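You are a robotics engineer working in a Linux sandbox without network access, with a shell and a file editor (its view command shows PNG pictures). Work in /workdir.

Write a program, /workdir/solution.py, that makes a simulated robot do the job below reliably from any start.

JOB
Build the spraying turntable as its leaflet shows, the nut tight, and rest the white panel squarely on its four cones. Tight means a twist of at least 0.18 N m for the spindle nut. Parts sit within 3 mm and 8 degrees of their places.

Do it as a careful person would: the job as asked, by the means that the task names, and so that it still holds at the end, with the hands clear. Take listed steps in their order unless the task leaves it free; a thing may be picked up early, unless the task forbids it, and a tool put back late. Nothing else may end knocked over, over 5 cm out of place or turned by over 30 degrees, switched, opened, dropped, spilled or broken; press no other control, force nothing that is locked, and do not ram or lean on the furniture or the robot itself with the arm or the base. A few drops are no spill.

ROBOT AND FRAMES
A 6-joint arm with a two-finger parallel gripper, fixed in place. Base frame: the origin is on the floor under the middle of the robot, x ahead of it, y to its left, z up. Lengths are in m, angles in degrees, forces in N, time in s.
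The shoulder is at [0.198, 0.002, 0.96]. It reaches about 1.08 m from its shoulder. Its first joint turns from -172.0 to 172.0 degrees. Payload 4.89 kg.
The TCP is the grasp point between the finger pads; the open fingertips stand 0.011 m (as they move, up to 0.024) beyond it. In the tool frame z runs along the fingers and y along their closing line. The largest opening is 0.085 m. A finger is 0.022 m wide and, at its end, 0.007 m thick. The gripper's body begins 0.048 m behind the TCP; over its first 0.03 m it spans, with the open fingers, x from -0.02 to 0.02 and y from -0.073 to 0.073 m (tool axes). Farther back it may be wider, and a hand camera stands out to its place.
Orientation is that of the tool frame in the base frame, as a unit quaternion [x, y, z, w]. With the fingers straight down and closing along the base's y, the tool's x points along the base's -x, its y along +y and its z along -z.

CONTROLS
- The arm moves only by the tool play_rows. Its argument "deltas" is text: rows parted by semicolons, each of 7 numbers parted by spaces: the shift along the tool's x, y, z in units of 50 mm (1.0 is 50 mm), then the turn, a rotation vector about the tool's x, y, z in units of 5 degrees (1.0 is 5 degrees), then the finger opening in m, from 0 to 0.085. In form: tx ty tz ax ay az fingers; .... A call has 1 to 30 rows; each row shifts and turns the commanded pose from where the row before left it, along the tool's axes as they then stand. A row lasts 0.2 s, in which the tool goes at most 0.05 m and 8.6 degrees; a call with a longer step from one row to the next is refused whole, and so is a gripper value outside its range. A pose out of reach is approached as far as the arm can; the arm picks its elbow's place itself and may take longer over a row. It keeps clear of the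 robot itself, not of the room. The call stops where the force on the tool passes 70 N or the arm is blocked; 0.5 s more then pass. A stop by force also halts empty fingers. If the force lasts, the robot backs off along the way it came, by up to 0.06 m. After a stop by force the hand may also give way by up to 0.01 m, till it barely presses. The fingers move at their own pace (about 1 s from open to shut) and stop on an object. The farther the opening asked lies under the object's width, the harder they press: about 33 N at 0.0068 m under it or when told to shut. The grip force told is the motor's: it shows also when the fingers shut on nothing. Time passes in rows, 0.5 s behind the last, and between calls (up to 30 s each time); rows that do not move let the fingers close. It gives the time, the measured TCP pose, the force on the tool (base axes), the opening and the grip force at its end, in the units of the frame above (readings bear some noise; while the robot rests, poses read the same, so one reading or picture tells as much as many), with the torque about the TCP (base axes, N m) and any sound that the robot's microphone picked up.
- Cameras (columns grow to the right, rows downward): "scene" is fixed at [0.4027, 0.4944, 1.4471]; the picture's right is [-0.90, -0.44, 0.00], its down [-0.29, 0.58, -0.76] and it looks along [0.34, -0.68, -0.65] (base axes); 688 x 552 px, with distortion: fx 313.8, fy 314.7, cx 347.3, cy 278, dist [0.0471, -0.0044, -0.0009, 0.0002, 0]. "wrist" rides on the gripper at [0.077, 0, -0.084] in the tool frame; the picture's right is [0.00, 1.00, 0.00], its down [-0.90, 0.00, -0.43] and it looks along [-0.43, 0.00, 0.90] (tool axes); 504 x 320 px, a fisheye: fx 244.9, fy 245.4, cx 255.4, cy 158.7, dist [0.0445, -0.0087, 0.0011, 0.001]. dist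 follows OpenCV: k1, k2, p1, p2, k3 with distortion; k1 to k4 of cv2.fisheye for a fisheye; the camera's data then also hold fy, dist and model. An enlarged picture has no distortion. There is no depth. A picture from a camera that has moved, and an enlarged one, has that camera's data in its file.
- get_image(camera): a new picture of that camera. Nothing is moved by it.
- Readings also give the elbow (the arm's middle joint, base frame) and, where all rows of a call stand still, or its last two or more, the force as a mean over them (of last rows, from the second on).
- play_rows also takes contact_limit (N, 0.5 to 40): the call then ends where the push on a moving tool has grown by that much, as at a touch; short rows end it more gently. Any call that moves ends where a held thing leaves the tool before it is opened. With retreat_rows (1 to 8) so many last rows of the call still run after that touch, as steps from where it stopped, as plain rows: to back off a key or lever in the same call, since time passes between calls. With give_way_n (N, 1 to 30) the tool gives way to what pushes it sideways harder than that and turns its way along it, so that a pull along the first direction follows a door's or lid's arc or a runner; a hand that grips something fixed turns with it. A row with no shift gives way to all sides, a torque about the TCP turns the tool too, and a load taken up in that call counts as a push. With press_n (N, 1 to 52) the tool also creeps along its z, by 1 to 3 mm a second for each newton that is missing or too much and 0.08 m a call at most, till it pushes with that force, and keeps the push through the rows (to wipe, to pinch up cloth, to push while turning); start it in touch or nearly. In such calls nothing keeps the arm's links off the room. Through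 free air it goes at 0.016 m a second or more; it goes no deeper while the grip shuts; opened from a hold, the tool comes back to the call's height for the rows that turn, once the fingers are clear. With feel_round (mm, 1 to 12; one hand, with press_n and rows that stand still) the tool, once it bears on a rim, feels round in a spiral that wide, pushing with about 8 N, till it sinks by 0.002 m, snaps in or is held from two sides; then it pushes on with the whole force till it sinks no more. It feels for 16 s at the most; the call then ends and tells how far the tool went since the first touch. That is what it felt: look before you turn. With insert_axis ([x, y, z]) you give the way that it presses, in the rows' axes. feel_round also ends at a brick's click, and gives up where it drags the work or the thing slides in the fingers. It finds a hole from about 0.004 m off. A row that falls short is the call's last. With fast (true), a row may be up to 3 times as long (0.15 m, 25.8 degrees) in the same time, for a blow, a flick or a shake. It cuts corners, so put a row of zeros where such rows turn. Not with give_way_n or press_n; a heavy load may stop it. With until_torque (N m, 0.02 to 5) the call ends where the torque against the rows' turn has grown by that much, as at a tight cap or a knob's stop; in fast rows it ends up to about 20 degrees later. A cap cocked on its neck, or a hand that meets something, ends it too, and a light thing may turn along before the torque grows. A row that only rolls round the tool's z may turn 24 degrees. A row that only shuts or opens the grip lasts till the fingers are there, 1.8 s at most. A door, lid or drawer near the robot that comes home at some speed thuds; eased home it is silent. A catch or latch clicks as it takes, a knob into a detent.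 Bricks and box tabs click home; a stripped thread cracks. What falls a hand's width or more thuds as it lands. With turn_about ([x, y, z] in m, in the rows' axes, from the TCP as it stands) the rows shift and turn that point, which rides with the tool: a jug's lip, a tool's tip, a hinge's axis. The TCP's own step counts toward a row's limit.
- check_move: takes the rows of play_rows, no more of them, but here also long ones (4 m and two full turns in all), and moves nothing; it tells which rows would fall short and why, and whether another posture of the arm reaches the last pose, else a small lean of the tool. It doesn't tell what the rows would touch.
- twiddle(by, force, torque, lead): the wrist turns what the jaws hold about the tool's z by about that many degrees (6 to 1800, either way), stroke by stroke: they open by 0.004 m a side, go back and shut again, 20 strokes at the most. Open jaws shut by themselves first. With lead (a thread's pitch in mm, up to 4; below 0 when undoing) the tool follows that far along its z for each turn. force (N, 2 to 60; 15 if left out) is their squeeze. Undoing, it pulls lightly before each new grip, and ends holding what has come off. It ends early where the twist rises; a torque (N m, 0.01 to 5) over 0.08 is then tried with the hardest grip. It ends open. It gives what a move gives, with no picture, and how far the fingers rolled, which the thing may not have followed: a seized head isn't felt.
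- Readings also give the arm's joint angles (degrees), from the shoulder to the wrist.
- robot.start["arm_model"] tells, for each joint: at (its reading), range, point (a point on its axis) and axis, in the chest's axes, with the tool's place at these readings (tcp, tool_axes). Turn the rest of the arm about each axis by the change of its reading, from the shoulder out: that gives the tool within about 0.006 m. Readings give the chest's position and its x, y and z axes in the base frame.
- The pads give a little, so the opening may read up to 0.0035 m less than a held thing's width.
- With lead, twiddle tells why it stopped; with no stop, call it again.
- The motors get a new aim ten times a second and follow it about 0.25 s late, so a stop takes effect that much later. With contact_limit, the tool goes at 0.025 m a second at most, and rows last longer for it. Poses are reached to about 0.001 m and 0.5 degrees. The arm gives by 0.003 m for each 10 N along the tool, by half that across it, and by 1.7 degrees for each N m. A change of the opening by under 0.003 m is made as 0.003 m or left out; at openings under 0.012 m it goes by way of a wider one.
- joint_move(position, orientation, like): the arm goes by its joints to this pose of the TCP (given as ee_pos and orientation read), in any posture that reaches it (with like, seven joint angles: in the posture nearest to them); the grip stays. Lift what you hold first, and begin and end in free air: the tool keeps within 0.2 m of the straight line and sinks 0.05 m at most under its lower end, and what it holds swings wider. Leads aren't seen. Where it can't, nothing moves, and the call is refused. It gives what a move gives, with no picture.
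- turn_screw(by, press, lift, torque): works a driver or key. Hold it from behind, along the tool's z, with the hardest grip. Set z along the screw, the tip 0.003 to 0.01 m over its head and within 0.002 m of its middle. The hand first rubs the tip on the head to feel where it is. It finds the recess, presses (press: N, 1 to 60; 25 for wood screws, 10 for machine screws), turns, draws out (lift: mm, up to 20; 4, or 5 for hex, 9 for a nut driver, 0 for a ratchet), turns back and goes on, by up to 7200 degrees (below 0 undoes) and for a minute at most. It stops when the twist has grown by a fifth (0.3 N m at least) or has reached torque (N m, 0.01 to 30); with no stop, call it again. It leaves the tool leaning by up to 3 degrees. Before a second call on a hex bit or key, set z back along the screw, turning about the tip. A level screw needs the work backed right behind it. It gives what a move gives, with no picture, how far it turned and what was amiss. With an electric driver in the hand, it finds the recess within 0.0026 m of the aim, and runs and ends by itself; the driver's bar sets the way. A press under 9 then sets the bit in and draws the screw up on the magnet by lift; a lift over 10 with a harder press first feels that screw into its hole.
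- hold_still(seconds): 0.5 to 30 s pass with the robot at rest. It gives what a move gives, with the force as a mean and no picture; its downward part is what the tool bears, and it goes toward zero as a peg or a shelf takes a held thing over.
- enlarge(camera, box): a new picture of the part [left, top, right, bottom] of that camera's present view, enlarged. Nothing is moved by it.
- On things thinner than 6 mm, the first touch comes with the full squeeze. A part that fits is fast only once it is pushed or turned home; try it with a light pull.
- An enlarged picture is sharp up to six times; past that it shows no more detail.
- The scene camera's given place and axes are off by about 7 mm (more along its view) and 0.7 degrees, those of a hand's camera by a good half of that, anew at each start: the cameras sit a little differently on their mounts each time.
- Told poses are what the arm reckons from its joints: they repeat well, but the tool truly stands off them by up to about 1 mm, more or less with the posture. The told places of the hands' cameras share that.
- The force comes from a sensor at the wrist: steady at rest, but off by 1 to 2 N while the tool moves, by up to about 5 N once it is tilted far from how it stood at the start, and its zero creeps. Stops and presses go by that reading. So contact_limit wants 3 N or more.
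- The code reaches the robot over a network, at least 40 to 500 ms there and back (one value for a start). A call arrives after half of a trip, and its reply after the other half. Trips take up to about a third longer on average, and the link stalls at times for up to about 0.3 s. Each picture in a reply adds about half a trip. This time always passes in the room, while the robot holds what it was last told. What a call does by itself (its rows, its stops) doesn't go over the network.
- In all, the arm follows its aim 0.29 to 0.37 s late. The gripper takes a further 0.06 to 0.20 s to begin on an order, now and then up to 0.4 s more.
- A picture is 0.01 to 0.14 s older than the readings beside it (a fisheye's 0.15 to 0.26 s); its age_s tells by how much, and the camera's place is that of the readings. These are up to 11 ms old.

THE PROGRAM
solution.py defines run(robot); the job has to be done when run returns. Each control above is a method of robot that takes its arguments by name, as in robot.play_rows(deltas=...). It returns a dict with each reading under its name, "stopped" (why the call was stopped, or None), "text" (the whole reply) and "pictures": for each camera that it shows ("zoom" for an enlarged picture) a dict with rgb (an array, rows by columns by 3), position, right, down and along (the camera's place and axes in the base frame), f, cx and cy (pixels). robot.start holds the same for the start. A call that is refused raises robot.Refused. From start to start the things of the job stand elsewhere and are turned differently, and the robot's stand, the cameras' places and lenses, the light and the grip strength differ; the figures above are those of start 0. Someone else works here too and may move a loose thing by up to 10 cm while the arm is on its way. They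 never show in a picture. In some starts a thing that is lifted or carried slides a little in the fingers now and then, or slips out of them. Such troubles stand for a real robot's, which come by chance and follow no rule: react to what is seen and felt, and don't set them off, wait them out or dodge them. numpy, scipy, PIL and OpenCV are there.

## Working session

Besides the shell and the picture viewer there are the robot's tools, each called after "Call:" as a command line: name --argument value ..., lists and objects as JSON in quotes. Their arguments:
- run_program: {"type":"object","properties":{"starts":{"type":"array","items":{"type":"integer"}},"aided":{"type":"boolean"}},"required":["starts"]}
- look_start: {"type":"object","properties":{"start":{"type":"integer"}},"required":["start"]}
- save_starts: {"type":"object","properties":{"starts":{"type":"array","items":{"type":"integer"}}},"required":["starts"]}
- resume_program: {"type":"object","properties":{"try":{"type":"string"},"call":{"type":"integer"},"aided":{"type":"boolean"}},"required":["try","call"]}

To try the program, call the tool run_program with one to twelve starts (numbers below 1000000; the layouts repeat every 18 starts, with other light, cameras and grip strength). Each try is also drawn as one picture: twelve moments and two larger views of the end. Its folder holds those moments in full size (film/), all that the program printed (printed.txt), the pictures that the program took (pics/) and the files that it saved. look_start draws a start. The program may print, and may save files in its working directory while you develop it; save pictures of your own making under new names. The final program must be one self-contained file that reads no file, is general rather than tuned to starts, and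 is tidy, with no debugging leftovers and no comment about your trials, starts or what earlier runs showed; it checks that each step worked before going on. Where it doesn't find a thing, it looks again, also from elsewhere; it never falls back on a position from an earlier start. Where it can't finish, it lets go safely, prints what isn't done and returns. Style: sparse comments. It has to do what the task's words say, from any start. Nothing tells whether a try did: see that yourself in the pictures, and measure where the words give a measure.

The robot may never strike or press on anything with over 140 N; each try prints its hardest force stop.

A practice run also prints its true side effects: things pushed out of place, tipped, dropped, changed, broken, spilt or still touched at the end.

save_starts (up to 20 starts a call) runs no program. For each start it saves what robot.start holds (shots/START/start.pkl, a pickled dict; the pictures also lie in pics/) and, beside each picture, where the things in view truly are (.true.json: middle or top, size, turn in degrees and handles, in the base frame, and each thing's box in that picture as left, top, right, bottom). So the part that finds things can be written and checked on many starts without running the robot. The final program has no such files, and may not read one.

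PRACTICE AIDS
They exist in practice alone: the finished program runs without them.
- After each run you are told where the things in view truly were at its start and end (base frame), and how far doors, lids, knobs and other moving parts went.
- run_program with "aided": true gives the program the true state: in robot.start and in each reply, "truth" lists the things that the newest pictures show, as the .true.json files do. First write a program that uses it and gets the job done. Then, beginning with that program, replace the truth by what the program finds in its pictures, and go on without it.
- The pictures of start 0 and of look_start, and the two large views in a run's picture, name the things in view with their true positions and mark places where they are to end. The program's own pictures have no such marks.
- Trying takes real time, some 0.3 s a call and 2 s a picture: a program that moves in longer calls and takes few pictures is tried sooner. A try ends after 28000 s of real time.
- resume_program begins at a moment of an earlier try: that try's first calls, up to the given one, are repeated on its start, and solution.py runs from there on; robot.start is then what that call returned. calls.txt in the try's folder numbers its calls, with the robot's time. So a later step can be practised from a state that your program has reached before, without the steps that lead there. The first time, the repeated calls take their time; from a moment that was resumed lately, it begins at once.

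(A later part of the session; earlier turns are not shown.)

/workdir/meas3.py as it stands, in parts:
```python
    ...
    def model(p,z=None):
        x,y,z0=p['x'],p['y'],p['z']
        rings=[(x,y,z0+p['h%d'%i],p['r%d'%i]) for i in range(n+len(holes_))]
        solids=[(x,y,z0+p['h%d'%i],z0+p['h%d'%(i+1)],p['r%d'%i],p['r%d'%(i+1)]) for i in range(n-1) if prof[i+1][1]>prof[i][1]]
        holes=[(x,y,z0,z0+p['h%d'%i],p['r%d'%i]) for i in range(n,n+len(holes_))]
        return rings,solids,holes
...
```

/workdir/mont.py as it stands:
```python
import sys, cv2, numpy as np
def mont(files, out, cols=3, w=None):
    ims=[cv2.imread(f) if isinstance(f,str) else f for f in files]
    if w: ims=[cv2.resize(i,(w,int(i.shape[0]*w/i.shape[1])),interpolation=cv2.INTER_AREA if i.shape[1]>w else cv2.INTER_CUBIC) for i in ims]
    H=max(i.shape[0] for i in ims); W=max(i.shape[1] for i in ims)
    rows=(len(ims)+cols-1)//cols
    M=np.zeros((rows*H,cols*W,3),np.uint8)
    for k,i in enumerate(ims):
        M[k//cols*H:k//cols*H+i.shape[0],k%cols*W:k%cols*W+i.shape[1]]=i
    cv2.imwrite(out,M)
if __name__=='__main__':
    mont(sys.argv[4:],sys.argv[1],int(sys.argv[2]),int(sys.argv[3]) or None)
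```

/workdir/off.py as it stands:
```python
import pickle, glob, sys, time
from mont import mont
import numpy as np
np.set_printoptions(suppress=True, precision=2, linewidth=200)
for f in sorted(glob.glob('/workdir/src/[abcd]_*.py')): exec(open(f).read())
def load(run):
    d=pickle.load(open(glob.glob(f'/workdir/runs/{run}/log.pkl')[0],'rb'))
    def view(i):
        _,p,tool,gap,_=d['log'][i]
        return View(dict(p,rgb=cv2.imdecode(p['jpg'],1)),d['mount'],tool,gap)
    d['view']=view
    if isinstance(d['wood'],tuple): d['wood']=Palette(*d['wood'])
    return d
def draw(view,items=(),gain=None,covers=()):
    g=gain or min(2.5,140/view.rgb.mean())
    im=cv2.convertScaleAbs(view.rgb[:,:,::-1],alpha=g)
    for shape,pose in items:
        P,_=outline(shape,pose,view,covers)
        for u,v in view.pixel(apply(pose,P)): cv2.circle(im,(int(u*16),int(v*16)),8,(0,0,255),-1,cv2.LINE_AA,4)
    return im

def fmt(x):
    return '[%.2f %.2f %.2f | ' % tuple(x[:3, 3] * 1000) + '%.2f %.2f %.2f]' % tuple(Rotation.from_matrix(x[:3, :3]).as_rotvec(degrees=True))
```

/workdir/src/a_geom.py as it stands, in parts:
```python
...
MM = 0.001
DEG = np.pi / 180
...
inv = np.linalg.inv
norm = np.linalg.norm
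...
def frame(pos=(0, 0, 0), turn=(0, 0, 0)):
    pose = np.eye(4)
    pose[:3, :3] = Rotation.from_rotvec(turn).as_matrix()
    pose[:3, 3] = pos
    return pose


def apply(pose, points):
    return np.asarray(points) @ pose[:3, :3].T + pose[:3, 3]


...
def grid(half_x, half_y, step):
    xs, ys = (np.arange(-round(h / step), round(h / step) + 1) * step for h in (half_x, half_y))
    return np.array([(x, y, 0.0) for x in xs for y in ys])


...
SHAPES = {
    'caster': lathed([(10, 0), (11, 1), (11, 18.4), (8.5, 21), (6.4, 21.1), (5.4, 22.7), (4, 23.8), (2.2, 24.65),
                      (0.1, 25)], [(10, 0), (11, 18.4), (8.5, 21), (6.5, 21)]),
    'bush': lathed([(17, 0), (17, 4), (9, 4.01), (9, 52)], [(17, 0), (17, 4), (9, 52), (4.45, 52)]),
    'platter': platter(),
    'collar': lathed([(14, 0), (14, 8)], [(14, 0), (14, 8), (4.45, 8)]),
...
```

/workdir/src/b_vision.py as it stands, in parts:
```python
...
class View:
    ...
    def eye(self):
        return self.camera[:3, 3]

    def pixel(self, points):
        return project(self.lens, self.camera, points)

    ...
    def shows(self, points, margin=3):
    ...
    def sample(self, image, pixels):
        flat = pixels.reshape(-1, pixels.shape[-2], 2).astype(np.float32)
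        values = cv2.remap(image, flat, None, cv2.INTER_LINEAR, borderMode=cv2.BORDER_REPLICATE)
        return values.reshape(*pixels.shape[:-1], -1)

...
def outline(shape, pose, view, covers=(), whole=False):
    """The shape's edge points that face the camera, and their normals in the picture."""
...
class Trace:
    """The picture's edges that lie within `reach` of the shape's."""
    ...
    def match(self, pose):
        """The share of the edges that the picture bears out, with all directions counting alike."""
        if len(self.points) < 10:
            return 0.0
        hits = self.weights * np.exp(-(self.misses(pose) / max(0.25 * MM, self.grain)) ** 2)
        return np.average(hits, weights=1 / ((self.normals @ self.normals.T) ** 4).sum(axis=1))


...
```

```bash
cd /workdir && grep -n "set down" runs/013_start23/notes.txt | tail -3; sed -n 264,300p runs/013_start23/notes.txt | cut -c1-200; python3 - <<'E'
from PIL import Image
im=Image.open('/workdir/runs/013_start23/film/11_1048s.png'); print(im.size)
E
```

```text
143: 555.3 set down 0 [618.3 -84.2 759.1 | 69.7 69.2 -68.8] 
230: 906.7 set down -40 [618.9 -359.4 762.1 | -77.5 77.4 64.3] 
1016.2 SETBACK the arm was stopped on its way 
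1016.2 check every row is in reach 
1018.8 STOPPED ['the forearm leant on something, up to 52 N', 'hardest press of base, trunk or arm so far: 95 N', 'stops so far: 7', 'stopped in row 3: the arm was blocked (forearm on something outsid
1020.5 SETBACK the arm was stopped on its way 
1020.5 check every row is in reach 
1023.1 STOPPED ['the forearm leant on something, up to 142 N', 'hardest press of base, trunk or arm so far: 129 N', 'stops so far: 8', 'stopped in row 3: the arm was blocked (forearm on something outs
1024.9 SETBACK the arm was stopped on its way 
1024.9 check every row is in reach 
1027.5 STOPPED ['the forearm leant on something, up to 55 N', 'hardest press of base, trunk or arm so far: 129 N', 'stops so far: 9', 'stopped in row 3: the arm was blocked (forearm on something outsi
1029.3 SETBACK the arm was stopped on its way 
1029.3 check every row is in reach 
1031.8 STOPPED ['the forearm leant on something, up to 38 N', 'hardest press of base, trunk or arm so far: 129 N', 'stops so far: 10', 'stopped in row 3: the arm was blocked (forearm on something outs
1033.6 SETBACK the arm was stopped on its way 
1033.6 Traceback (most recent call last):
  File "solution.py", line 1382, in run
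    job.build()
    ~~~~~~~~~^^
  File "solution.py", line 1346, in build
    raise Trouble(f'the {step} failed again and again')
<run_path>.Trouble: the caster failed again and again
 
1033.6 check every row is in reach 
1036.1 STOPPED ['the forearm leant on something, up to 54 N', 'hardest press of base, trunk or arm so far: 129 N', 'stops so far: 11', 'stopped in row 3: the arm was blocked (forearm on something outs
(640, 400)
```

View /workdir/runs/013_start23/film/11_1048s.png

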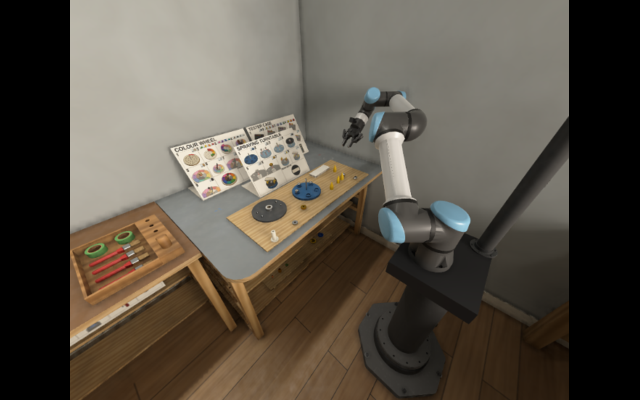

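```bash
cd /workdir && cp solution.py solution_dev_harness.py && cat > solution.py <<'E'
import pickle
def run(robot):
    s = robot.start
    print({k: v for k, v in s.items() if k not in ('pictures', 'text', 'arm_model')})
    pickle.dump({k: v for k, v in s.items()}, open('state.pkl', 'wb'))
E
grep -n " 76[0-9]\.[0-9] s" runs/013_start29/calls.txt
```

```text
365:365 760.6 s play_rows
366:366 765.6 s play_rows
367:367 767.3 s hold_still
368:368 767.9 s check_move
369:369 768.1 s check_move
370:370 768.3 s check_move
```

Call:
resume_program --try "013_start29" --call 366

```text
start 29: the program ran to its end; ended at 766 s after 0 calls; force stops 0; side effects: tt ball1 is still touched; picture: runs/014_start29/film.png
truly, at the start (base frame, m): ball caster middle [0.5, -0.26, 0.761], turned -113.0 degrees; ball caster middle [0.515, -0.085, 0.761], turned -123.0 degrees; ball caster middle [0.677, -0.4, 0.761], turned 28.0 degrees; ball caster middle [0.62, -0.302, 0.761], turned -73.0 degrees; ball caster middle [0.56, -0.421, 0.761], turned 155.0 degrees; nylon bush middle [0.537, 0.033, 0.775], turned -90.0 degrees; platter middle [0.754, 0.23, 0.761], turned -4.0 degrees; retaining collar middle [0.512, 0.087, 0.753], turned 163.0 degrees; painting cone middle [0.526, -0.208, 0.774], turned -69.0 degrees; painting cone middle [0.732, -0.432, 0.774], turned 179.0 degrees; painting cone middle [0.493, -0.139, 0.774], turned 177.0 degrees; painting cone middle [0.657, -0.355, 0.774], turned -25.0 degrees; primed panel middle [0.765, -0.297, 0.756], turned -109.0 degrees; spindle nut middle [0.537, -0.019, 0.756], turned 71.0 degrees; turntable base middle [0.662, -0.097, 0.795], turned -90.0 degrees; turntable parts board middle [0.652,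 -0.097, 0.744], turned -90.0 degrees
truly, at the end (base frame, m): ball caster middle [0.567, -0.297, 0.761], turned -29.0 degrees; ball caster middle [0.648, -0.403, 0.883], turned 113.0 degrees; ball caster middle [0.722, -0.097, 0.777], turned 57.0 degrees; ball caster middle [0.645, -0.254, 0.761], turned -81.0 degrees; ball caster middle [0.56, -0.421, 0.761], turned 155.0 degrees; nylon bush middle [0.537, 0.033, 0.775], turned -90.0 degrees; platter middle [0.754, 0.23, 0.761], turned -4.0 degrees; retaining collar middle [0.512, 0.087, 0.753], turned 163.0 degrees; painting cone middle [0.526, -0.208, 0.774], turned -69.0 degrees; painting cone middle [0.732, -0.432, 0.774], turned 179.0 degrees; painting cone middle [0.493, -0.139, 0.774], turned 177.0 degrees; painting cone middle [0.657, -0.355, 0.774], turned -25.0 degrees; primed panel middle [0.765, -0.297, 0.756], turned -109.0 degrees; spindle nut middle [0.537, -0.019, 0.756], turned 71.0 degrees; turntable base middle [0.662, -0.097, 0.795], turned -90.0 degrees; turntable parts board middle [0.652, -0.097, 0.744], turned -90.0 degrees
{'stopped': 'stopped in row 16: the arm was blocked (forearm on something outside); the commanded pose is now the measured one', 'clock': 765.6, 'ee_pos': [0.65, -0.4172, 0.8956], 'orientation': [0.575, 0.696, 0.275, -0.33], 'force': [-0.2, -0.2, -2.8], 'ft_torque': [0.17, 0.02, -0.01], 'finger_gap': 0.0216, 'grip_force': 39.7, 'joint angles': [-52.8, 69.5, 0.0, 18.4, 40.2, 69.7, 17.2], 'elbow': [0.306, -0.313, 1.109], "joints allow a turn about the tool's z of": [150.0, -190.0], 'the forearm leant on something, up to 80 N': '', 'chest position': [0.0001, -0.0003, 0.96], 'chest axes': [[1.0, -0.0001, 0.0], [0.0001, 1.0, 0.0], [0.0, 0.0, 1.0]], 'hardest press of base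, trunk or arm so far': '79 N', 'stops so far': 1, 'stopped in row 16': 'the arm was blocked (forearm on something outside); the commanded pose is now the measured one'}
```

Call:
resume_program --try "013_start23" --call 521

```text
start 23: the program ran to its end; ended at 992 s after 0 calls; force stops 0; side effects: tt ball4 is still touched; picture: runs/015_start23/film.png
truly, at the start (base frame, m): ball caster middle [0.603, -0.052, 0.761], turned 140.0 degrees; ball caster middle [0.604, -0.37, 0.761], turned -17.0 degrees; ball caster middle [0.65, -0.019, 0.761], turned -55.0 degrees; ball caster middle [0.717, -0.345, 0.761], turned 31.0 degrees; ball caster middle [0.647, -0.115, 0.761], turned -31.0 degrees; nylon bush middle [0.615, 0.314, 0.775], turned 171.0 degrees; platter middle [0.792, 0.203, 0.761], turned -90.0 degrees; retaining collar middle [0.62, 0.183, 0.753], turned 68.0 degrees; painting cone middle [0.68, -0.251, 0.774], turned -82.0 degrees; painting cone middle [0.668, -0.168, 0.774], turned -98.0 degrees; painting cone middle [0.687, -0.298, 0.774], turned -177.0 degrees; painting cone middle [0.783, -0.349, 0.774], turned -80.0 degrees; primed panel middle [0.857, -0.277, 0.756], turned -87.0 degrees; spindle nut middle [0.668, 0.074, 0.756], turned -122.0 degrees
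truly, at the end (base frame, m): ball caster middle [0.822, -0.047, 0.777], turned 130.0 degrees; ball caster middle [0.62, -0.35, 0.76], turned -179.0 degrees; ball caster middle [0.78, -0.103, 0.777], turned -131.0 degrees; ball caster middle [0.781, 0.011, 0.777], turned 56.0 degrees; ball caster middle [0.69, -0.355, 0.88], turned -177.0 degrees; nylon bush middle [0.615, 0.314, 0.775], turned 171.0 degrees; platter middle [0.792, 0.203, 0.761], turned -90.0 degrees; retaining collar middle [0.62, 0.183, 0.753], turned 68.0 degrees; painting cone middle [0.68, -0.251, 0.774], turned -82.0 degrees; painting cone middle [0.668, -0.168, 0.774], turned -98.0 degrees; painting cone middle [0.687, -0.298, 0.774], turned -177.0 degrees; painting cone middle [0.783, -0.349, 0.774], turned -80.0 degrees; primed panel middle [0.857, -0.277, 0.756], turned -87.0 degrees; spindle nut middle [0.668, 0.074, 0.756], turned -122.0 degrees; turntable base middle [0.762, -0.047, 0.795], turned -90.0 degrees; turntable parts board middle [0.752, -0.047, 0.744], turned -90.0 degrees
{'stopped': 'stopped in row 14: the arm was blocked (forearm on something outside); the commanded pose is now the measured one', 'clock': 990.1, 'ee_pos': [0.6918, -0.3804, 0.8948], 'orientation': [0.559, 0.726, 0.244, -0.318], 'force': [0.7, 0.4, -1.3], 'ft_torque': [0.01, 0.04, 0.08], 'finger_gap': 0.0216, 'grip_force': 32.0, 'joint angles': [-48.0, 71.9, 0.0, 13.0, 40.8, 70.5, 19.3], 'elbow': [0.335, -0.2961, 1.092], "joints allow a turn about the tool's z of": [150.0, -190.0], 'the forearm leant on something, up to 96 N': '', 'chest position': [-0.0011, 0.0017, 0.96], 'chest axes': [[1.0, -0.0004, 0.0012], [0.0004, 1.0, -0.002], [-0.0012, 0.002, 1.0]], 'hardest press of base, trunk or arm so far': '95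 N', 'stops so far': 1, 'stopped in row 14': 'the arm was blocked (forearm on something outside); the commanded pose is now the measured one'}
```

```bash
cd /workdir && cat > t20.py <<'E'
from off import *
def fk(model, chest, angles):
    T=np.eye(4); pts=[]; axes=[]
    for at,p,a,q in zip(model['at'],model['point'],model['axis'],angles):
        p=np.array(p);a=np.array(a,float)
        pts.append(apply(T,p)+chest); axes.append(T[:3,:3]@a)
        T=T@frame(p)@frame(turn=a*(q-at)*DEG)@frame(-p)
    return np.array(pts),np.array(axes),apply(T,np.array(model['tcp']))+chest
np.set_printoptions(precision=3)
for run,base in (('014_start29',(0.662,-0.097)),('015_start23',(0.762,-0.047))):
    s=pickle.load(open(f'runs/{run}/state.pkl','rb'))
    m=s.get('arm_model') or pickle.load(open('shots/0/start.pkl','rb'))['arm_model']
    P,A,tcp=fk(m,np.array(s['chest position']),s['joint angles'])
    print(run,tcp,s['ee_pos'],s['elbow']);print(np.c_[P,A,P[:,:2]-base])
E
python3 t20.py
```

```text
014_start29 [ 0.65  -0.417  0.897] [0.65, -0.4172, 0.8956] [0.306, -0.313, 1.109]
[[ 0.06  -0.     0.96   0.     0.     1.    -0.602  0.097]
 [ 0.17   0.083  0.96   0.797  0.605  0.    -0.492  0.18 ]
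 [ 0.17   0.083  0.96   0.     0.     0.    -0.492  0.18 ]
 [ 0.306 -0.313  1.109  0.797  0.605  0.    -0.356 -0.216]
 [ 0.543 -0.625  1.123 -0.797 -0.605 -0.    -0.119 -0.528]
 [ 0.644 -0.548  1.123 -0.407  0.536  0.74  -0.018 -0.451]
 [ 0.671 -0.526  0.986 -0.143  0.762 -0.631  0.009 -0.429]]
015_start23 [ 0.692 -0.38   0.893] [0.6918, -0.3804, 0.8948] [0.335, -0.2961, 1.092]
[[ 0.059  0.002  0.96   0.     0.     1.    -0.703  0.049]
 [ 0.161  0.094  0.96   0.743  0.669  0.    -0.601  0.141]
 [ 0.161  0.094  0.96   0.     0.     0.    -0.601  0.141]
 [ 0.334 -0.294  1.092  0.743  0.669 -0.    -0.428 -0.247]
 [ 0.596 -0.584  1.127 -0.743 -0.669  0.    -0.166 -0.537]
 [ 0.69  -0.499  1.127 -0.48   0.534  0.696 -0.072 -0.452]
 [ 0.719 -0.481  0.99  -0.191  0.711 -0.677 -0.043 -0.434]]
```

```bash
cd /workdir && awk '$1>=1880 && $1<=1935 && /^ *[0-9]/{p=1} $1>1934.7 && /Traceback/{exit} p' runs/013_start32/notes.txt | cut -c1-130 | head -50; echo; awk '$1>=1420 && $1<=1461 && /^ *[0-9]/{p=1} /Traceback/{exit} p' runs/013_start22/notes.txt | cut -c1-130 | head -40; echo; sed -n '/^ 699.6 examine/,/^ 699.6 SETBACK/p' runs/013_start32/notes.txt | cut -c1-250; grep BASE runs/013_start[23]2/notes.txt | cut -c1-100
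```

```text
1884.8 examine 
    cone [384.4 -241.3 750.9 | -22.0 87.9 22.0] 0.85 #101 v393
1884.8 examine #102 v394
1884.8 SETBACK the caster cannot be reached 
1918.7 survey 
    caster [652.5 -370.7 749.7 | 0.0 0.0 0.0] 0.65 
    bush [653.9 39.2 749.4 | 0.0 0.0 0.0] 0.82 
    platter [663.5 194.2 748.8 | 0.0 0.0 165.2] 0.80 
    collar [469.3 -119.3 749.6 | 0.0 0.0 0.0] 0.89 
    nut [517.7 196.3 749.2 | 0.0 0.0 0.0] 0.64 
    cone [461.5 -235.0 748.9 | 0.0 0.0 0.0] 0.87 
    cone [594.0 -336.3 749.0 | 0.0 0.0 0.0] 0.82 
    cone [579.9 -287.3 748.6 | 0.0 0.0 0.0] 0.75 
    panel [674.1 -332.2 748.8 | 0.0 0.0 71.6] 0.69 
1934.8 examine 
    cone [384.4 -241.4 750.8 | -22.1 88.0 22.1] 0.78 #103 v410
1934.8 examine #104 v411
1934.8 SETBACK the caster cannot be reached 

1424.7 survey 
    caster [728.1 -196.7 748.7 | 0.0 0.0 0.0] 0.80 
    bush [539.0 43.6 749.1 | 0.0 0.0 0.0] 0.75 
    platter [695.1 200.6 748.5 | 0.0 0.0 73.7] 0.76 
    collar [541.0 -27.1 749.0 | 0.0 0.0 0.0] 0.71 
    nut [542.0 -103.9 749.4 | 0.0 0.0 0.0] 0.80 
    cone [585.9 -84.1 748.5 | 0.0 0.0 0.0] 0.90 
    cone [698.0 -213.7 748.4 | 0.0 0.0 0.0] 0.80 
    cone [713.9 -453.5 748.0 | 0.0 0.0 0.0] 0.60 
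    cone [716.0 -261.7 748.0 | 0.0 0.0 0.0] 0.56 
    panel [805.7 -327.3 748.5 | 0.0 0.0 93.0] 0.95 
1424.7 SETBACK the caster cannot be reached 
1460.2 survey 
    caster [728.0 -196.8 748.7 | 0.0 0.0 0.0] 0.81 
    bush [538.9 43.4 749.1 | 0.0 0.0 0.0] 0.74 
    platter [694.9 200.8 748.5 | 0.0 0.0 73.5] 0.76 
    collar [540.9 -27.3 749.0 | 0.0 0.0 0.0] 0.71 
    nut [542.0 -104.2 749.4 | 0.0 0.0 0.0] 0.77 
    cone [585.7 -84.3 748.4 | 0.0 0.0 0.0] 0.92 
    cone [697.7 -214.3 748.6 | 0.0 0.0 0.0] 0.78 
    cone [713.8 -453.6 748.0 | 0.0 0.0 0.0] 0.61 
    cone [715.9 -261.9 747.9 | 0.0 0.0 0.0] 0.56 
    panel [805.5 -327.3 748.5 | 0.0 0.0 93.0] 0.91 
1460.2 SETBACK the caster cannot be reached 

 699.6 examine 
    caster [543.3 16.2 759.2 | -57.6 74.7 58.7] 0.50 #43 v115
 699.6 examine #44 v116
 699.6 SETBACK the caster cannot be reached 
runs/013_start22/notes.txt:  41.1 BASE [710.7 -97.0 748.5 | 0.0 0.0 -0.0] [-1.4 -0.6 4.2 | 0.1 0.1 -
runs/013_start32/notes.txt:  40.2 BASE [612.7 -145.3 748.8 | 0.0 0.0 0.2] [-3.1 0.5 -6.2 | 0.1 0.0 0
```

```bash
cd /workdir && python3 - <<'E'
import json,glob,numpy as np
for s in range(18):
    f=sorted(glob.glob(f'shots/{s}/pics/*scene*.true.json'))
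    if not f: print(s,'none'); continue
    t=json.load(open(f[0]))
    th=t if isinstance(t,list) else t.get('things',t)
    if s==0: print([x.get('name') for x in th])
    print(s,[(x['name'][:14],np.round(x.get('middle',x.get('top')),3).tolist()) for x in th if 'base' in x['name'] or 'board' in x['name'] or 'leaflet' in x['name']])
E
```

```text
['ball caster', 'ball caster', 'ball caster', 'ball caster', 'ball caster', 'nylon bush', 'platter', 'retaining collar', 'painting cone', 'painting cone', 'painting cone', 'painting cone', 'primed panel', 'spindle nut']
0 []
1 []
2 []Traceback (most recent call last):
  File "<stdin>", line 8, in <module>
    return _wrapfunc(a, 'round', decimals=decimals, out=out)
    return _wrapit(obj, method, *args, **kwds)
    result = getattr(arr, method)(*args, **kwds)
TypeError: unsupported operand type(s) for *: 'NoneType' and 'float'
```

```bash
cd /workdir && for r in 20 22 23 25 29 32; do echo == $r; grep -A1 "examine $" runs/013_start$r/notes.txt | grep caster | cut -c1-110; done; cat mont.py
```

```text
== 20
    caster [545.1 -339.3 770.1 | 117.7 96.8 -38.5] 0.62 #22 v77
    caster [540.5 -329.6 770.4 | 30.4 141.1 -9.9] 0.66 #27 v97
    caster [504.0 -417.5 758.9 | -50.0 77.9 51.3] 0.58 #29 v101
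== 22
    caster [761.4 -97.3 783.5 | -3.0 128.7 1.4] 0.73 #4 v42
    caster [760.4 -99.9 783.0 | -17.4 120.5 9.8] 0.73 #16 v69
    caster [604.8 -231.5 758.7 | -19.6 87.8 19.8] 0.62 #18 v71
    caster [761.7 -102.6 783.3 | -33.0 121.3 17.3] 0.65 #30 v98
    caster [604.8 -231.5 758.9 | -19.6 88.1 19.8] 0.63 #32 v100
    caster [604.8 -231.5 758.6 | -19.7 88.2 19.8] 0.64 #40 v123
    caster [666.2 -359.6 758.0 | -68.8 68.5 69.9] 0.59 #42 v125
    caster [770.6 -97.1 763.5 | 0.0 0.0 0.0] 0.67 #44 v127
    caster [604.9 -231.4 758.5 | -19.7 87.8 19.9] 0.63 #46 v144
    caster [665.9 -359.3 758.5 | -68.4 68.2 70.1] 0.58 #48 v146
== 23
    caster [796.2 -14.8 763.8 | 0.0 0.0 0.0] 0.56 #4 v44
    caster [796.2 -14.8 763.6 | 0.0 0.0 0.0] 0.74 #9 v64
    caster [646.4 -131.6 737.6 | 21.4 15.7 -105.9] 0.30 #11 v66
    caster [852.6 -345.1 762.7 | 135.7 4.1 -114.8] 0.30 #13 v72
    caster [645.1 -130.8 759.0 | 83.2 56.7 -85.8] 0.54 #15 v74
    caster [645.1 -130.7 759.0 | 83.8 56.9 -85.7] 0.57 #25 v99
    caster [783.6 -101.9 767.6 | 28.7 9.5 -141.1] 0.62 #27 v101
    caster [783.5 -102.0 767.1 | 28.8 9.6 -140.7] 0.75 #35 v124
    caster [618.2 -84.2 758.7 | 69.3 68.4 -70.2] 0.57 #37 v126
    caster [783.8 -102.1 767.1 | 28.7 9.5 -140.9] 0.68 #42 v146
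    caster [618.1 -84.2 758.6 | 68.9 68.6 -69.9] 0.56 #44 v148
    caster [783.6 -102.0 767.3 | 28.6 9.4 -141.1] 0.73 #46 v150
    caster [764.6 -157.6 769.7 | 105.9 107.3 -34.4] 0.68 #48 v152
== 25
    caster [633.7 -436.9 759.7 | 54.5 78.1 -54.0] 0.60 #14 v58
    caster [626.3 -408.7 759.0 | 69.7 68.9 -69.9] 0.52 #27 v86
    caster [466.0 -360.9 765.2 | -3.0 79.3 3.6] 0.25 #35 v115
    caster [652.8 -429.7 759.2 | -51.1 77.1 52.7] 0.50 #37 v117
    caster [652.8 -429.5 759.3 | -50.9 77.6 52.1] 0.53 #42 v137
    caster [463.1 -378.4 766.7 | -1.2 85.7 1.3] 0.28 #44 v145
    caster [482.6 -516.3 787.2 | 139.7 0.2 -113.4] 0.42 #46 v147
    caster [469.5 -170.2 790.5 | -38.2 165.1 3.6] 0.21 #48 v149
    caster [557.8 266.9 748.2 | 137.9 0.4 -115.3] 0.29 #50 v151
    caster [484.2 -377.1 768.5 | -133.4 0.2 120.7] 0.28 #58 v184
    caster [610.7 -469.5 759.2 | 8.8 89.0 -8.9] 0.62 #60 v186
    caster [469.2 -512.5 796.8 | 77.7 81.4 -60.0] 0.35 #62 v188
    caster [455.8 -160.5 792.3 | 7.4 91.6 -7.2] 0.22 #64 v190
== 29
    caster [730.9 -219.5 759.0 | -12.7 88.8 12.8] 0.68 #8 v48
    caster [731.0 -219.4 759.6 | -12.7 88.8 12.8] 0.65 #17 v72
    caster [731.0 -219.4 758.6 | -12.8 88.8 12.9] 0.69 #26 v96
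    caster [541.5 -257.7 759.0 | 76.2 63.1 -77.7] 0.57 #28 v100
    caster [682.3 -38.2 767.8 | 27.6 12.1 -130.5] 0.60 #60 v162
    caster [679.9 -41.0 764.1 | 0.0 0.0 0.0] 0.79 #74 v176
    caster [672.9 -65.1 764.2 | 0.0 0.0 0.0] 0.76 #77 v194
    caster [672.9 -65.2 763.9 | 0.0 0.0 0.0] 0.73 #86 v218
    caster [520.5 193.1 771.4 | -6.6 173.3 0.4] 0.35 #88 v220
    caster [519.8 183.8 759.4 | -59.8 73.3 61.2] 0.52 #90 v226
== 32
    caster [632.6 -192.7 776.0 | 61.9 52.6 -84.3] 0.71 #9 v47
    caster [630.9 -192.1 779.0 | 68.4 68.8 -69.4] 0.66 #28 v81
    caster [547.9 35.1 761.1 | 85.1 67.6 -74.3] 0.43 #41 v109
    caster [543.3 16.2 759.2 | -57.6 74.7 58.7] 0.50 #43 v115
    caster [543.3 16.2 759.1 | -57.2 74.9 58.4] 0.56 #45 v132
    caster [543.2 16.2 759.1 | -57.2 74.6 58.6] 0.57 #50 v152
    caster [654.4 37.8 794.4 | 44.7 134.3 -16.1] 0.21 #52 v160
    caster [508.4 -418.2 760.4 | -113.4 25.4 113.2] 0.63 #54 v164
    caster [508.5 -418.1 759.8 | -113.3 25.2 113.5] 0.64 #61 v188
import sys, cv2, numpy as np
def mont(files, out, cols=3, w=None):
    ims=[cv2.imread(f) if isinstance(f,str) else f for f in files]
    if w: ims=[cv2.resize(i,(w,int(i.shape[0]*w/i.shape[1])),interpolation=cv2.INTER_AREA if i.shape[1]>w else cv2.INTER_CUBIC) for i in ims]
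    H=max(i.shape[0] for i in ims); W=max(i.shape[1] for i in ims)
    rows=(len(ims)+cols-1)//cols
    M=np.zeros((rows*H,cols*W,3),np.uint8)
    for k,i in enumerate(ims):
        M[k//cols*H:k//cols*H+i.shape[0],k%cols*W:k%cols*W+i.shape[1]]=i
    cv2.imwrite(out,M)
if __name__=='__main__':
    mont(sys.argv[4:],sys.argv[1],int(sys.argv[2]),int(sys.argv[3]) or None)
```

```bash
cd /workdir && python3 mont.py /tmp/a.png 4 330 runs/013_start32/m043.jpg runs/013_start32/m044.jpg runs/013_start25/m037.jpg runs/013_start25/m038.jpg runs/013_start29/m090.jpg runs/013_start29/m091.jpg runs/013_start23/m015.jpg runs/013_start23/m016.jpg
```

```text
(no output)
```

View /tmp/a.png

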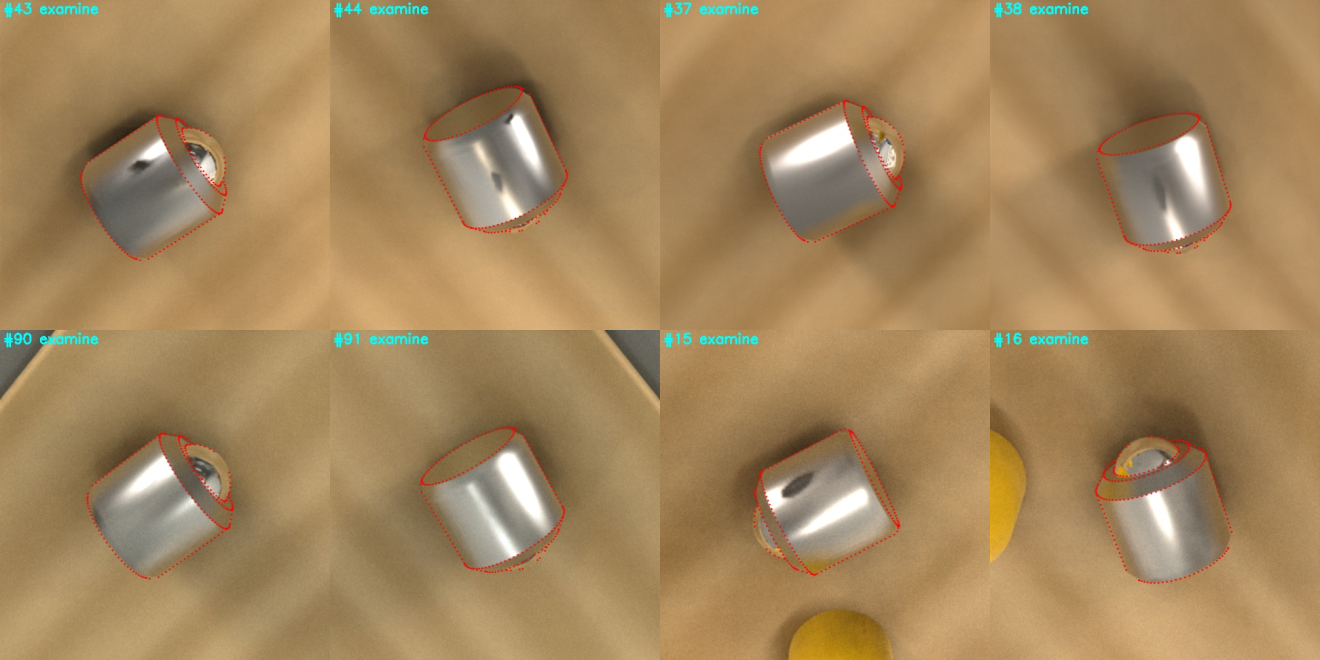

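```bash
cd /workdir && for r in 23 25 29 32; do echo == $r; awk '/^ *[0-9.]+ /{keep=($2=="hints")} keep' runs/013_start$r/notes.txt | cut -c1-70 | head -44; done
```

```text
== 23
 144.0 hints 40 
    caster [796.2 -14.4 764.8 | 0.0 0.0 0.0] 0.80 
    caster [709.8 -79.9 786.3 | 23.9 146.1 -6.9] 0.63 
    caster [704.9 -16.8 785.5 | -39.7 135.1 14.5] 0.59 
    caster [837.0 -345.9 756.3 | -2.1 61.9 3.5] 0.58 
    caster [539.2 -422.8 748.4 | 57.7 58.2 -75.4] 0.50 
    caster [538.8 -81.2 750.0 | 69.3 69.1 -69.5] 0.49 
 277.7 hints 38 
    caster [709.2 -12.9 789.1 | -174.9 38.7 5.6] 0.61 
    caster [709.5 -79.8 786.9 | 19.7 145.4 -5.9] 0.61 
    caster [836.6 -346.0 756.6 | -2.1 62.2 3.5] 0.59 
    caster [645.6 -129.6 760.6 | 87.3 60.8 -81.6] 0.54 
    caster [771.1 5.8 787.1 | -37.0 141.5 11.5] 0.53 
    caster [538.9 -419.8 749.4 | 57.1 58.5 -74.6] 0.50 
 775.3 hints 34 
    caster [764.6 -157.0 769.5 | 102.1 110.6 -32.7] 0.76 
    caster [709.1 -12.9 789.3 | -175.7 35.9 4.9] 0.61 
    caster [711.6 -80.6 763.3 | 0.0 0.0 0.0] 0.61 
    caster [771.3 5.6 786.6 | -38.7 140.9 12.1] 0.55 
    caster [539.0 -80.8 751.6 | 69.3 69.1 -69.5] 0.47 
    caster [926.2 -522.7 748.8 | 49.8 49.9 -79.6] 0.47 
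== 25
 203.6 hints 42 
    caster [659.3 -179.7 787.3 | 22.7 145.8 -6.6] 0.65 
    caster [659.2 -112.5 788.2 | -19.1 147.1 5.4] 0.64 
    caster [634.7 -437.2 755.3 | 53.4 75.6 -55.5] 0.60 
    caster [724.2 -90.8 787.6 | -11.6 144.4 3.7] 0.56 
    caster [488.3 28.4 749.8 | 52.2 56.6 -73.5] 0.56 
    caster [817.5 -444.7 757.7 | -1.8 56.3 3.4] 0.47 
 544.9 hints 38 
    caster [659.6 -179.7 787.5 | 23.5 145.7 -6.9] 0.64 
    caster [658.9 -113.0 791.0 | -178.2 20.4 6.7] 0.63 
    caster [488.2 -363.3 750.0 | -65.4 65.6 71.5] 0.56 
    caster [644.7 -416.9 761.1 | 17.2 85.6 -18.2] 0.52 
    caster [499.3 -527.5 748.8 | -116.2 0.3 137.2] 0.48 
    caster [549.8 -565.2 765.2 | -82.3 83.1 59.1] 0.42 
 737.5 hints 37 
    caster [659.4 -179.8 787.8 | 26.9 145.6 -7.8] 0.65 
    caster [659.1 -112.8 788.2 | -20.2 147.3 5.7] 0.63 
    caster [489.0 -384.5 751.9 | -62.0 62.3 73.3] 0.53 
    caster [489.8 -550.9 757.3 | -87.8 82.3 60.1] 0.43 
    caster [488.5 -178.3 751.0 | 68.7 68.6 -69.8] 0.42 
    caster [549.6 273.0 765.0 | 82.0 82.2 -59.9] 0.42 
1027.8 hints 39 
    caster [659.6 -179.6 788.1 | 30.1 145.4 -8.6] 0.64 
    caster [659.0 -112.8 790.8 | -178.8 16.0 6.3] 0.61 
    caster [488.8 -384.5 751.9 | -61.0 62.1 73.0] 0.58 
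    caster [610.9 -469.4 757.7 | 9.1 88.7 -9.3] 0.54 
    caster [489.1 -529.8 751.7 | 56.6 58.7 -74.1] 0.48 
    caster [499.5 -167.5 748.6 | 116.1 0.1 -137.5] 0.45 
== 29
  65.6 hints 45 
    nut [536.8 -17.5 752.4 | 9.2 9.5 -87.7] 0.82 
    nut [735.3 -425.0 760.2 | 71.0 41.8 -101.6] 0.44 
 111.8 hints 44 
    cone [732.3 -432.6 747.8 | 0.0 0.0 0.0] 0.76 
 229.7 hints 45 
    caster [731.3 -219.5 759.3 | -12.7 86.7 13.3] 0.64 
    caster [608.7 -63.8 786.5 | -20.8 145.8 6.1] 0.62 
    caster [610.5 -131.8 763.8 | 0.0 0.0 0.0] 0.61 
    caster [672.6 -43.6 790.4 | 27.3 170.7 -1.7] 0.56 
    caster [807.8 382.9 761.0 | -36.7 136.1 13.3] 0.51 
    caster [437.2 76.0 750.2 | 57.3 60.0 -73.2] 0.50 
 520.9 hints 47 
    caster [541.5 -257.0 757.4 | 77.0 64.0 -77.0] 0.64 
    caster [610.4 -131.5 763.7 | 0.0 0.0 0.0] 0.64 
    caster [610.6 -63.0 763.8 | 0.0 0.0 0.0] 0.62 
    caster [437.1 77.8 749.5 | 51.8 56.0 -73.7] 0.61 
    caster [447.8 -481.0 746.9 | -115.6 0.5 137.5] 0.56 
    caster [672.1 -43.4 791.4 | -0.6 174.4 0.0] 0.53 
1195.3 hints 40 
    caster [672.7 -65.0 765.9 | 0.0 0.0 0.0] 0.77 
    caster [610.6 -62.9 763.7 | 0.0 0.0 0.0] 0.63 
    caster [610.8 -131.5 763.7 | 0.0 0.0 0.0] 0.63 
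    caster [437.6 75.7 751.6 | 58.3 60.0 -73.7] 0.57 
    caster [437.2 -483.5 750.3 | 58.1 60.5 -73.1] 0.52 
    caster [437.4 -317.0 750.0 | -65.6 66.0 71.2] 0.50 
1371.6 hints 38 
    caster [610.8 -63.2 763.7 | 0.0 0.0 0.0] 0.62 
    caster [609.6 -131.1 763.9 | 1.0 4.4 -26.0] 0.62 
    caster [524.6 205.6 767.3 | 98.6 81.3 -60.2] 0.53 
    caster [427.5 -479.5 752.6 | 0.8 100.0 -0.7] 0.50 
    caster [437.0 -317.3 748.5 | -65.0 66.0 70.8] 0.49 
    caster [437.3 -149.2 751.4 | -72.6 72.3 67.3] 0.49 
== 32
 618.3 hints 37 
    caster [559.4 -111.6 787.7 | -28.5 145.2 8.3] 0.65 
    caster [559.3 -178.7 788.1 | 22.0 146.2 -6.4] 0.63 
    caster [542.1 17.4 764.4 | -65.2 97.3 43.6] 0.58 
    caster [623.5 -91.4 790.7 | 28.1 169.9 -1.9] 0.57 
    caster [389.0 -534.5 750.0 | 53.8 56.2 -75.0] 0.53 
    caster [388.9 6.2 756.1 | -86.6 84.1 58.5] 0.46 
 865.3 hints 40 
    caster [559.2 -111.6 787.7 | -25.3 145.2 7.5] 0.67 
    caster [559.0 -178.6 789.2 | 176.4 33.0 -4.0] 0.65 
    caster [671.8 30.1 766.7 | 27.6 116.1 -16.4] 0.57 
    caster [622.9 -90.2 790.9 | -63.8 162.8 3.1] 0.55 
    caster [504.9 -420.4 760.0 | -100.0 33.8 110.2] 0.53 
    caster [399.4 -193.4 749.6 | -117.0 0.2 136.6] 0.51 
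1006.4 hints 38 
    cone [385.2 -240.7 753.2 | -21.9 87.9 22.0] 0.87 
```

```bash
cd /workdir && cat > t21.py <<'E'
from off import *
import re
def surveys(d):
    z=d['base'][2,3]+0.33
    idx=[i for i,(_,p,tool,gap,_) in enumerate(d['log']) if abs(tool[2,3]-z)<0.004 and p.get('dist') is None and i>8]
    return [idx[k:k+12] for k in range(0,len(idx),12)]
def novelty(kind,pose,view):
    points,_=outline(SHAPES[kind],pose,view,whole=True)
    hull=cv2.convexHull(view.pixel(apply(pose,points)).astype(np.float32))[:,0]
    middle=(hull.min(axis=0)+hull.max(axis=0))/2
    ring=lambda scales: view.sample(view.tones,middle+(hull-middle)*np.array(scales)[:,None,None]).reshape(-1,3)
    a,b=ring([0.2,0.45,0.7]),ring(np.linspace(1.3,2.2,8))
    W=np.array([[1,0,-1],[0.5,-1,0.5],[0,0.35,0]]).T
    return np.minimum(norm((a[:,None]-b)@W,axis=2).min(axis=1),0.2).mean()
if __name__=='__main__':
  out=[]
  for run in ('013_start23','013_start25','013_start29','013_start32'):
    d=load(run); S=surveys(d); txt=open(f'runs/{run}/notes.txt').read()
    events=re.findall(r'^ *([\d.]+) (survey|hints)[^\n]*\n((?:    .*\n)*)',txt,re.M)
    k=-1
    for t,what,body in events:
        if what=='survey': k+=1; continue
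        print(run,t,k,len(S))
        for line in body.strip().split('\n'):
            m=re.findall(r'-?[\d.]+',line); kind=line.split()[0]; v=list(map(float,m))
            pose=frame(np.array(v[:3])*MM,np.array(v[3:6])*DEG)
            best=None
            for i in S[k]:
                view=d['view'](i)
                if view.shows(pose[:3,3]+grid(.015,.015,.015)).all():
                    mt=Trace(SHAPES[kind],pose,view,0.4*MM).match(pose)
                    if best is None or mt>best[0]: best=(mt,novelty(kind,pose,view),i)
            print('   ',kind,np.round(apply(inv(d['base']),pose[:3,3])*1000),v[6],best and '%.3f'%best[1])
E
python3 t21.py
```

```text
013_start23 144.0 1 6
    caster [33. 32. 17.] 0.8 0.200
    caster [-53. -33.  38.] 0.63 0.023
    caster [-58.  30.  37.] 0.59 0.034
    caster [  73. -300.    8.] 0.58 0.005
    caster [-225. -376.    0.] 0.5 0.027
    caster [-224.  -34.    2.] 0.49 None
013_start23 277.7 2 6
    caster [-54.  34.  41.] 0.61 0.026
    caster [-54. -33.  39.] 0.61 0.020
    caster [  73. -300.    9.] 0.59 0.004
    caster [-118.  -83.   13.] 0.54 0.183
    caster [ 8. 52. 39.] 0.53 0.016
    caster [-225. -373.    1.] 0.5 0.019
013_start23 775.3 5 6
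    caster [   1. -111.   21.] 0.76 0.161
    caster [-54.  34.  41.] 0.61 0.025
    caster [-51. -34.  15.] 0.61 0.025
    caster [ 9. 52. 39.] 0.55 0.023
    caster [-224.  -34.    4.] 0.47 None
    caster [ 162. -477.    1.] 0.47 0.011
013_start25 203.6 1 6
    caster [-54. -33.  38.] 0.65 0.053
    caster [-54.  34.  39.] 0.64 0.065
    caster [ -79. -290.    6.] 0.6 0.200
    caster [11. 56. 39.] 0.56 0.043
    caster [-224.  175.    1.] 0.56 0.007
    caster [ 104. -298.    9.] 0.47 0.002
013_start25 544.9 3 6
    caster [-53. -33.  39.] 0.64 0.049
    caster [-54.  34.  42.] 0.63 0.035
    caster [-225. -216.    1.] 0.56 None
    caster [ -69. -270.   12.] 0.52 0.158
    caster [-214. -381.   -0.] 0.48 0.026
    caster [-164. -418.   16.] 0.42 0.004
013_start25 737.5 4 6
    caster [-54. -33.  39.] 0.65 0.058
    caster [-54.  34.  39.] 0.63 0.063
    caster [-224. -238.    3.] 0.53 None
    caster [-224. -404.    8.] 0.43 0.076
    caster [-224.  -31.    2.] 0.42 0.006
    caster [-163.  420.   16.] 0.42 0.005
013_start25 1027.8 5 6
    caster [-53. -33.  39.] 0.64 0.054
    caster [-54.  34.  42.] 0.61 0.024
    caster [-224. -238.    3.] 0.58 None
    caster [-103. -323.    9.] 0.54 0.193
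    caster [-224. -383.    3.] 0.48 0.049
    caster [-213.  -21.   -0.] 0.45 0.015
013_start29 65.6 0 8
    nut [-125.   80.    4.] 0.82 0.200
    nut [  74. -328.   12.] 0.44 0.200
013_start29 111.8 0 8
    cone [  71. -335.   -1.] 0.76 0.200
013_start29 229.7 1 8
    caster [  70. -122.   11.] 0.64 0.065
    caster [-53.  34.  38.] 0.62 0.053
    caster [-51. -34.  15.] 0.61 0.042
    caster [11. 54. 42.] 0.56 0.027
    caster [146. 480.  13.] 0.51 0.010
    caster [-224.  173.    2.] 0.5 None
013_start29 520.9 3 8
    caster [-120. -160.    9.] 0.64 0.194
    caster [-51. -34.  15.] 0.64 0.031
    caster [-51.  34.  15.] 0.62 0.037
    caster [-225.  175.    1.] 0.61 None
    caster [-214. -384.   -2.] 0.56 0.031
    caster [10. 54. 43.] 0.53 0.032
013_start29 1195.3 6 8
    caster [11. 32. 17.] 0.77 0.016
    caster [-51.  35.  15.] 0.63 0.041
    caster [-51. -34.  15.] 0.63 0.031
    caster [-224.  173.    3.] 0.57 0.006
    caster [-225. -386.    2.] 0.52 0.072
    caster [-224. -220.    2.] 0.5 None
013_start29 1371.6 7 8
    caster [-51.  34.  15.] 0.62 0.040
    caster [-52. -34.  15.] 0.62 0.033
    caster [-137.  303.   19.] 0.53 0.182
    caster [-234. -382.    4.] 0.5 None
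    caster [-225. -220.    0.] 0.49 None
    caster [-224.  -52.    3.] 0.49 0.010
013_start32 618.3 3 19
    caster [-53.  34.  39.] 0.65 0.052
    caster [-54. -33.  39.] 0.63 0.056
    caster [-70. 163.  16.] 0.58 0.194
    caster [11. 54. 42.] 0.57 0.026
    caster [-225. -389.    1.] 0.53 0.067
    caster [-223.  152.    7.] 0.46 0.008
013_start32 865.3 5 19
    caster [-53.  34.  39.] 0.67 0.058
    caster [-54. -33.  40.] 0.65 0.038
    caster [ 60. 175.  18.] 0.57 0.059
    caster [10. 55. 42.] 0.55 0.027
    caster [-109. -275.   11.] 0.53 0.186
    caster [-213.  -48.    1.] 0.51 0.017
013_start32 1006.4 5 19
    cone [-228.  -95.    4.] 0.87 0.200
```

```bash
cd /workdir && sed -i 's/norm((a\[:,None\]-b)@W,axis=2).min(axis=1),0.2)/np.percentile(norm((a[:,None]-b)@W,axis=2),8,axis=1),0.25)/' t21.py && python3 t21.py | grep -v None | awk '/^013/{next} {print $NF, $0}' | sort -rn | cut -c1-60 | head -30
```

```text
0.250     nut [-125.   80.    4.] 0.82 0.250
0.250     nut [  74. -328.   12.] 0.44 0.250
0.250     cone [-228.  -95.    4.] 0.87 0.250
0.250     cone [  71. -335.   -1.] 0.76 0.250
0.250     caster [33. 32. 17.] 0.8 0.250
0.248     caster [ -79. -290.    6.] 0.6 0.248
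0.243     caster [-70. 163.  16.] 0.58 0.243
0.243     caster [-120. -160.    9.] 0.64 0.243
0.238     caster [-103. -323.    9.] 0.54 0.238
0.233     caster [-109. -275.   11.] 0.53 0.233
0.228     caster [-137.  303.   19.] 0.53 0.228
0.228     caster [-118.  -83.   13.] 0.54 0.228
0.227     caster [ -69. -270.   12.] 0.52 0.227
0.207     caster [   1. -111.   21.] 0.76 0.207
0.134     caster [-213.  -48.    1.] 0.51 0.134
0.132     caster [-225. -386.    2.] 0.52 0.132
0.128     caster [-225. -389.    1.] 0.53 0.128
0.128     caster [-224. -383.    3.] 0.48 0.128
0.126     caster [  70. -122.   11.] 0.64 0.126
0.120     caster [11. 56. 39.] 0.56 0.120
0.120     caster [-224. -404.    8.] 0.43 0.120
0.120     caster [ 60. 175.  18.] 0.57 0.120
0.116     caster [11. 32. 17.] 0.77 0.116
0.106     caster [-54.  34.  39.] 0.64 0.106
0.106     caster [-53.  34.  39.] 0.67 0.106
0.104     caster [-54.  34.  39.] 0.63 0.104
0.101     caster [-214. -381.   -0.] 0.48 0.101
0.100     caster [-53.  34.  39.] 0.65 0.100
0.096     caster [-214. -384.   -2.] 0.56 0.096
0.094     caster [-54. -33.  39.] 0.63 0.094
```

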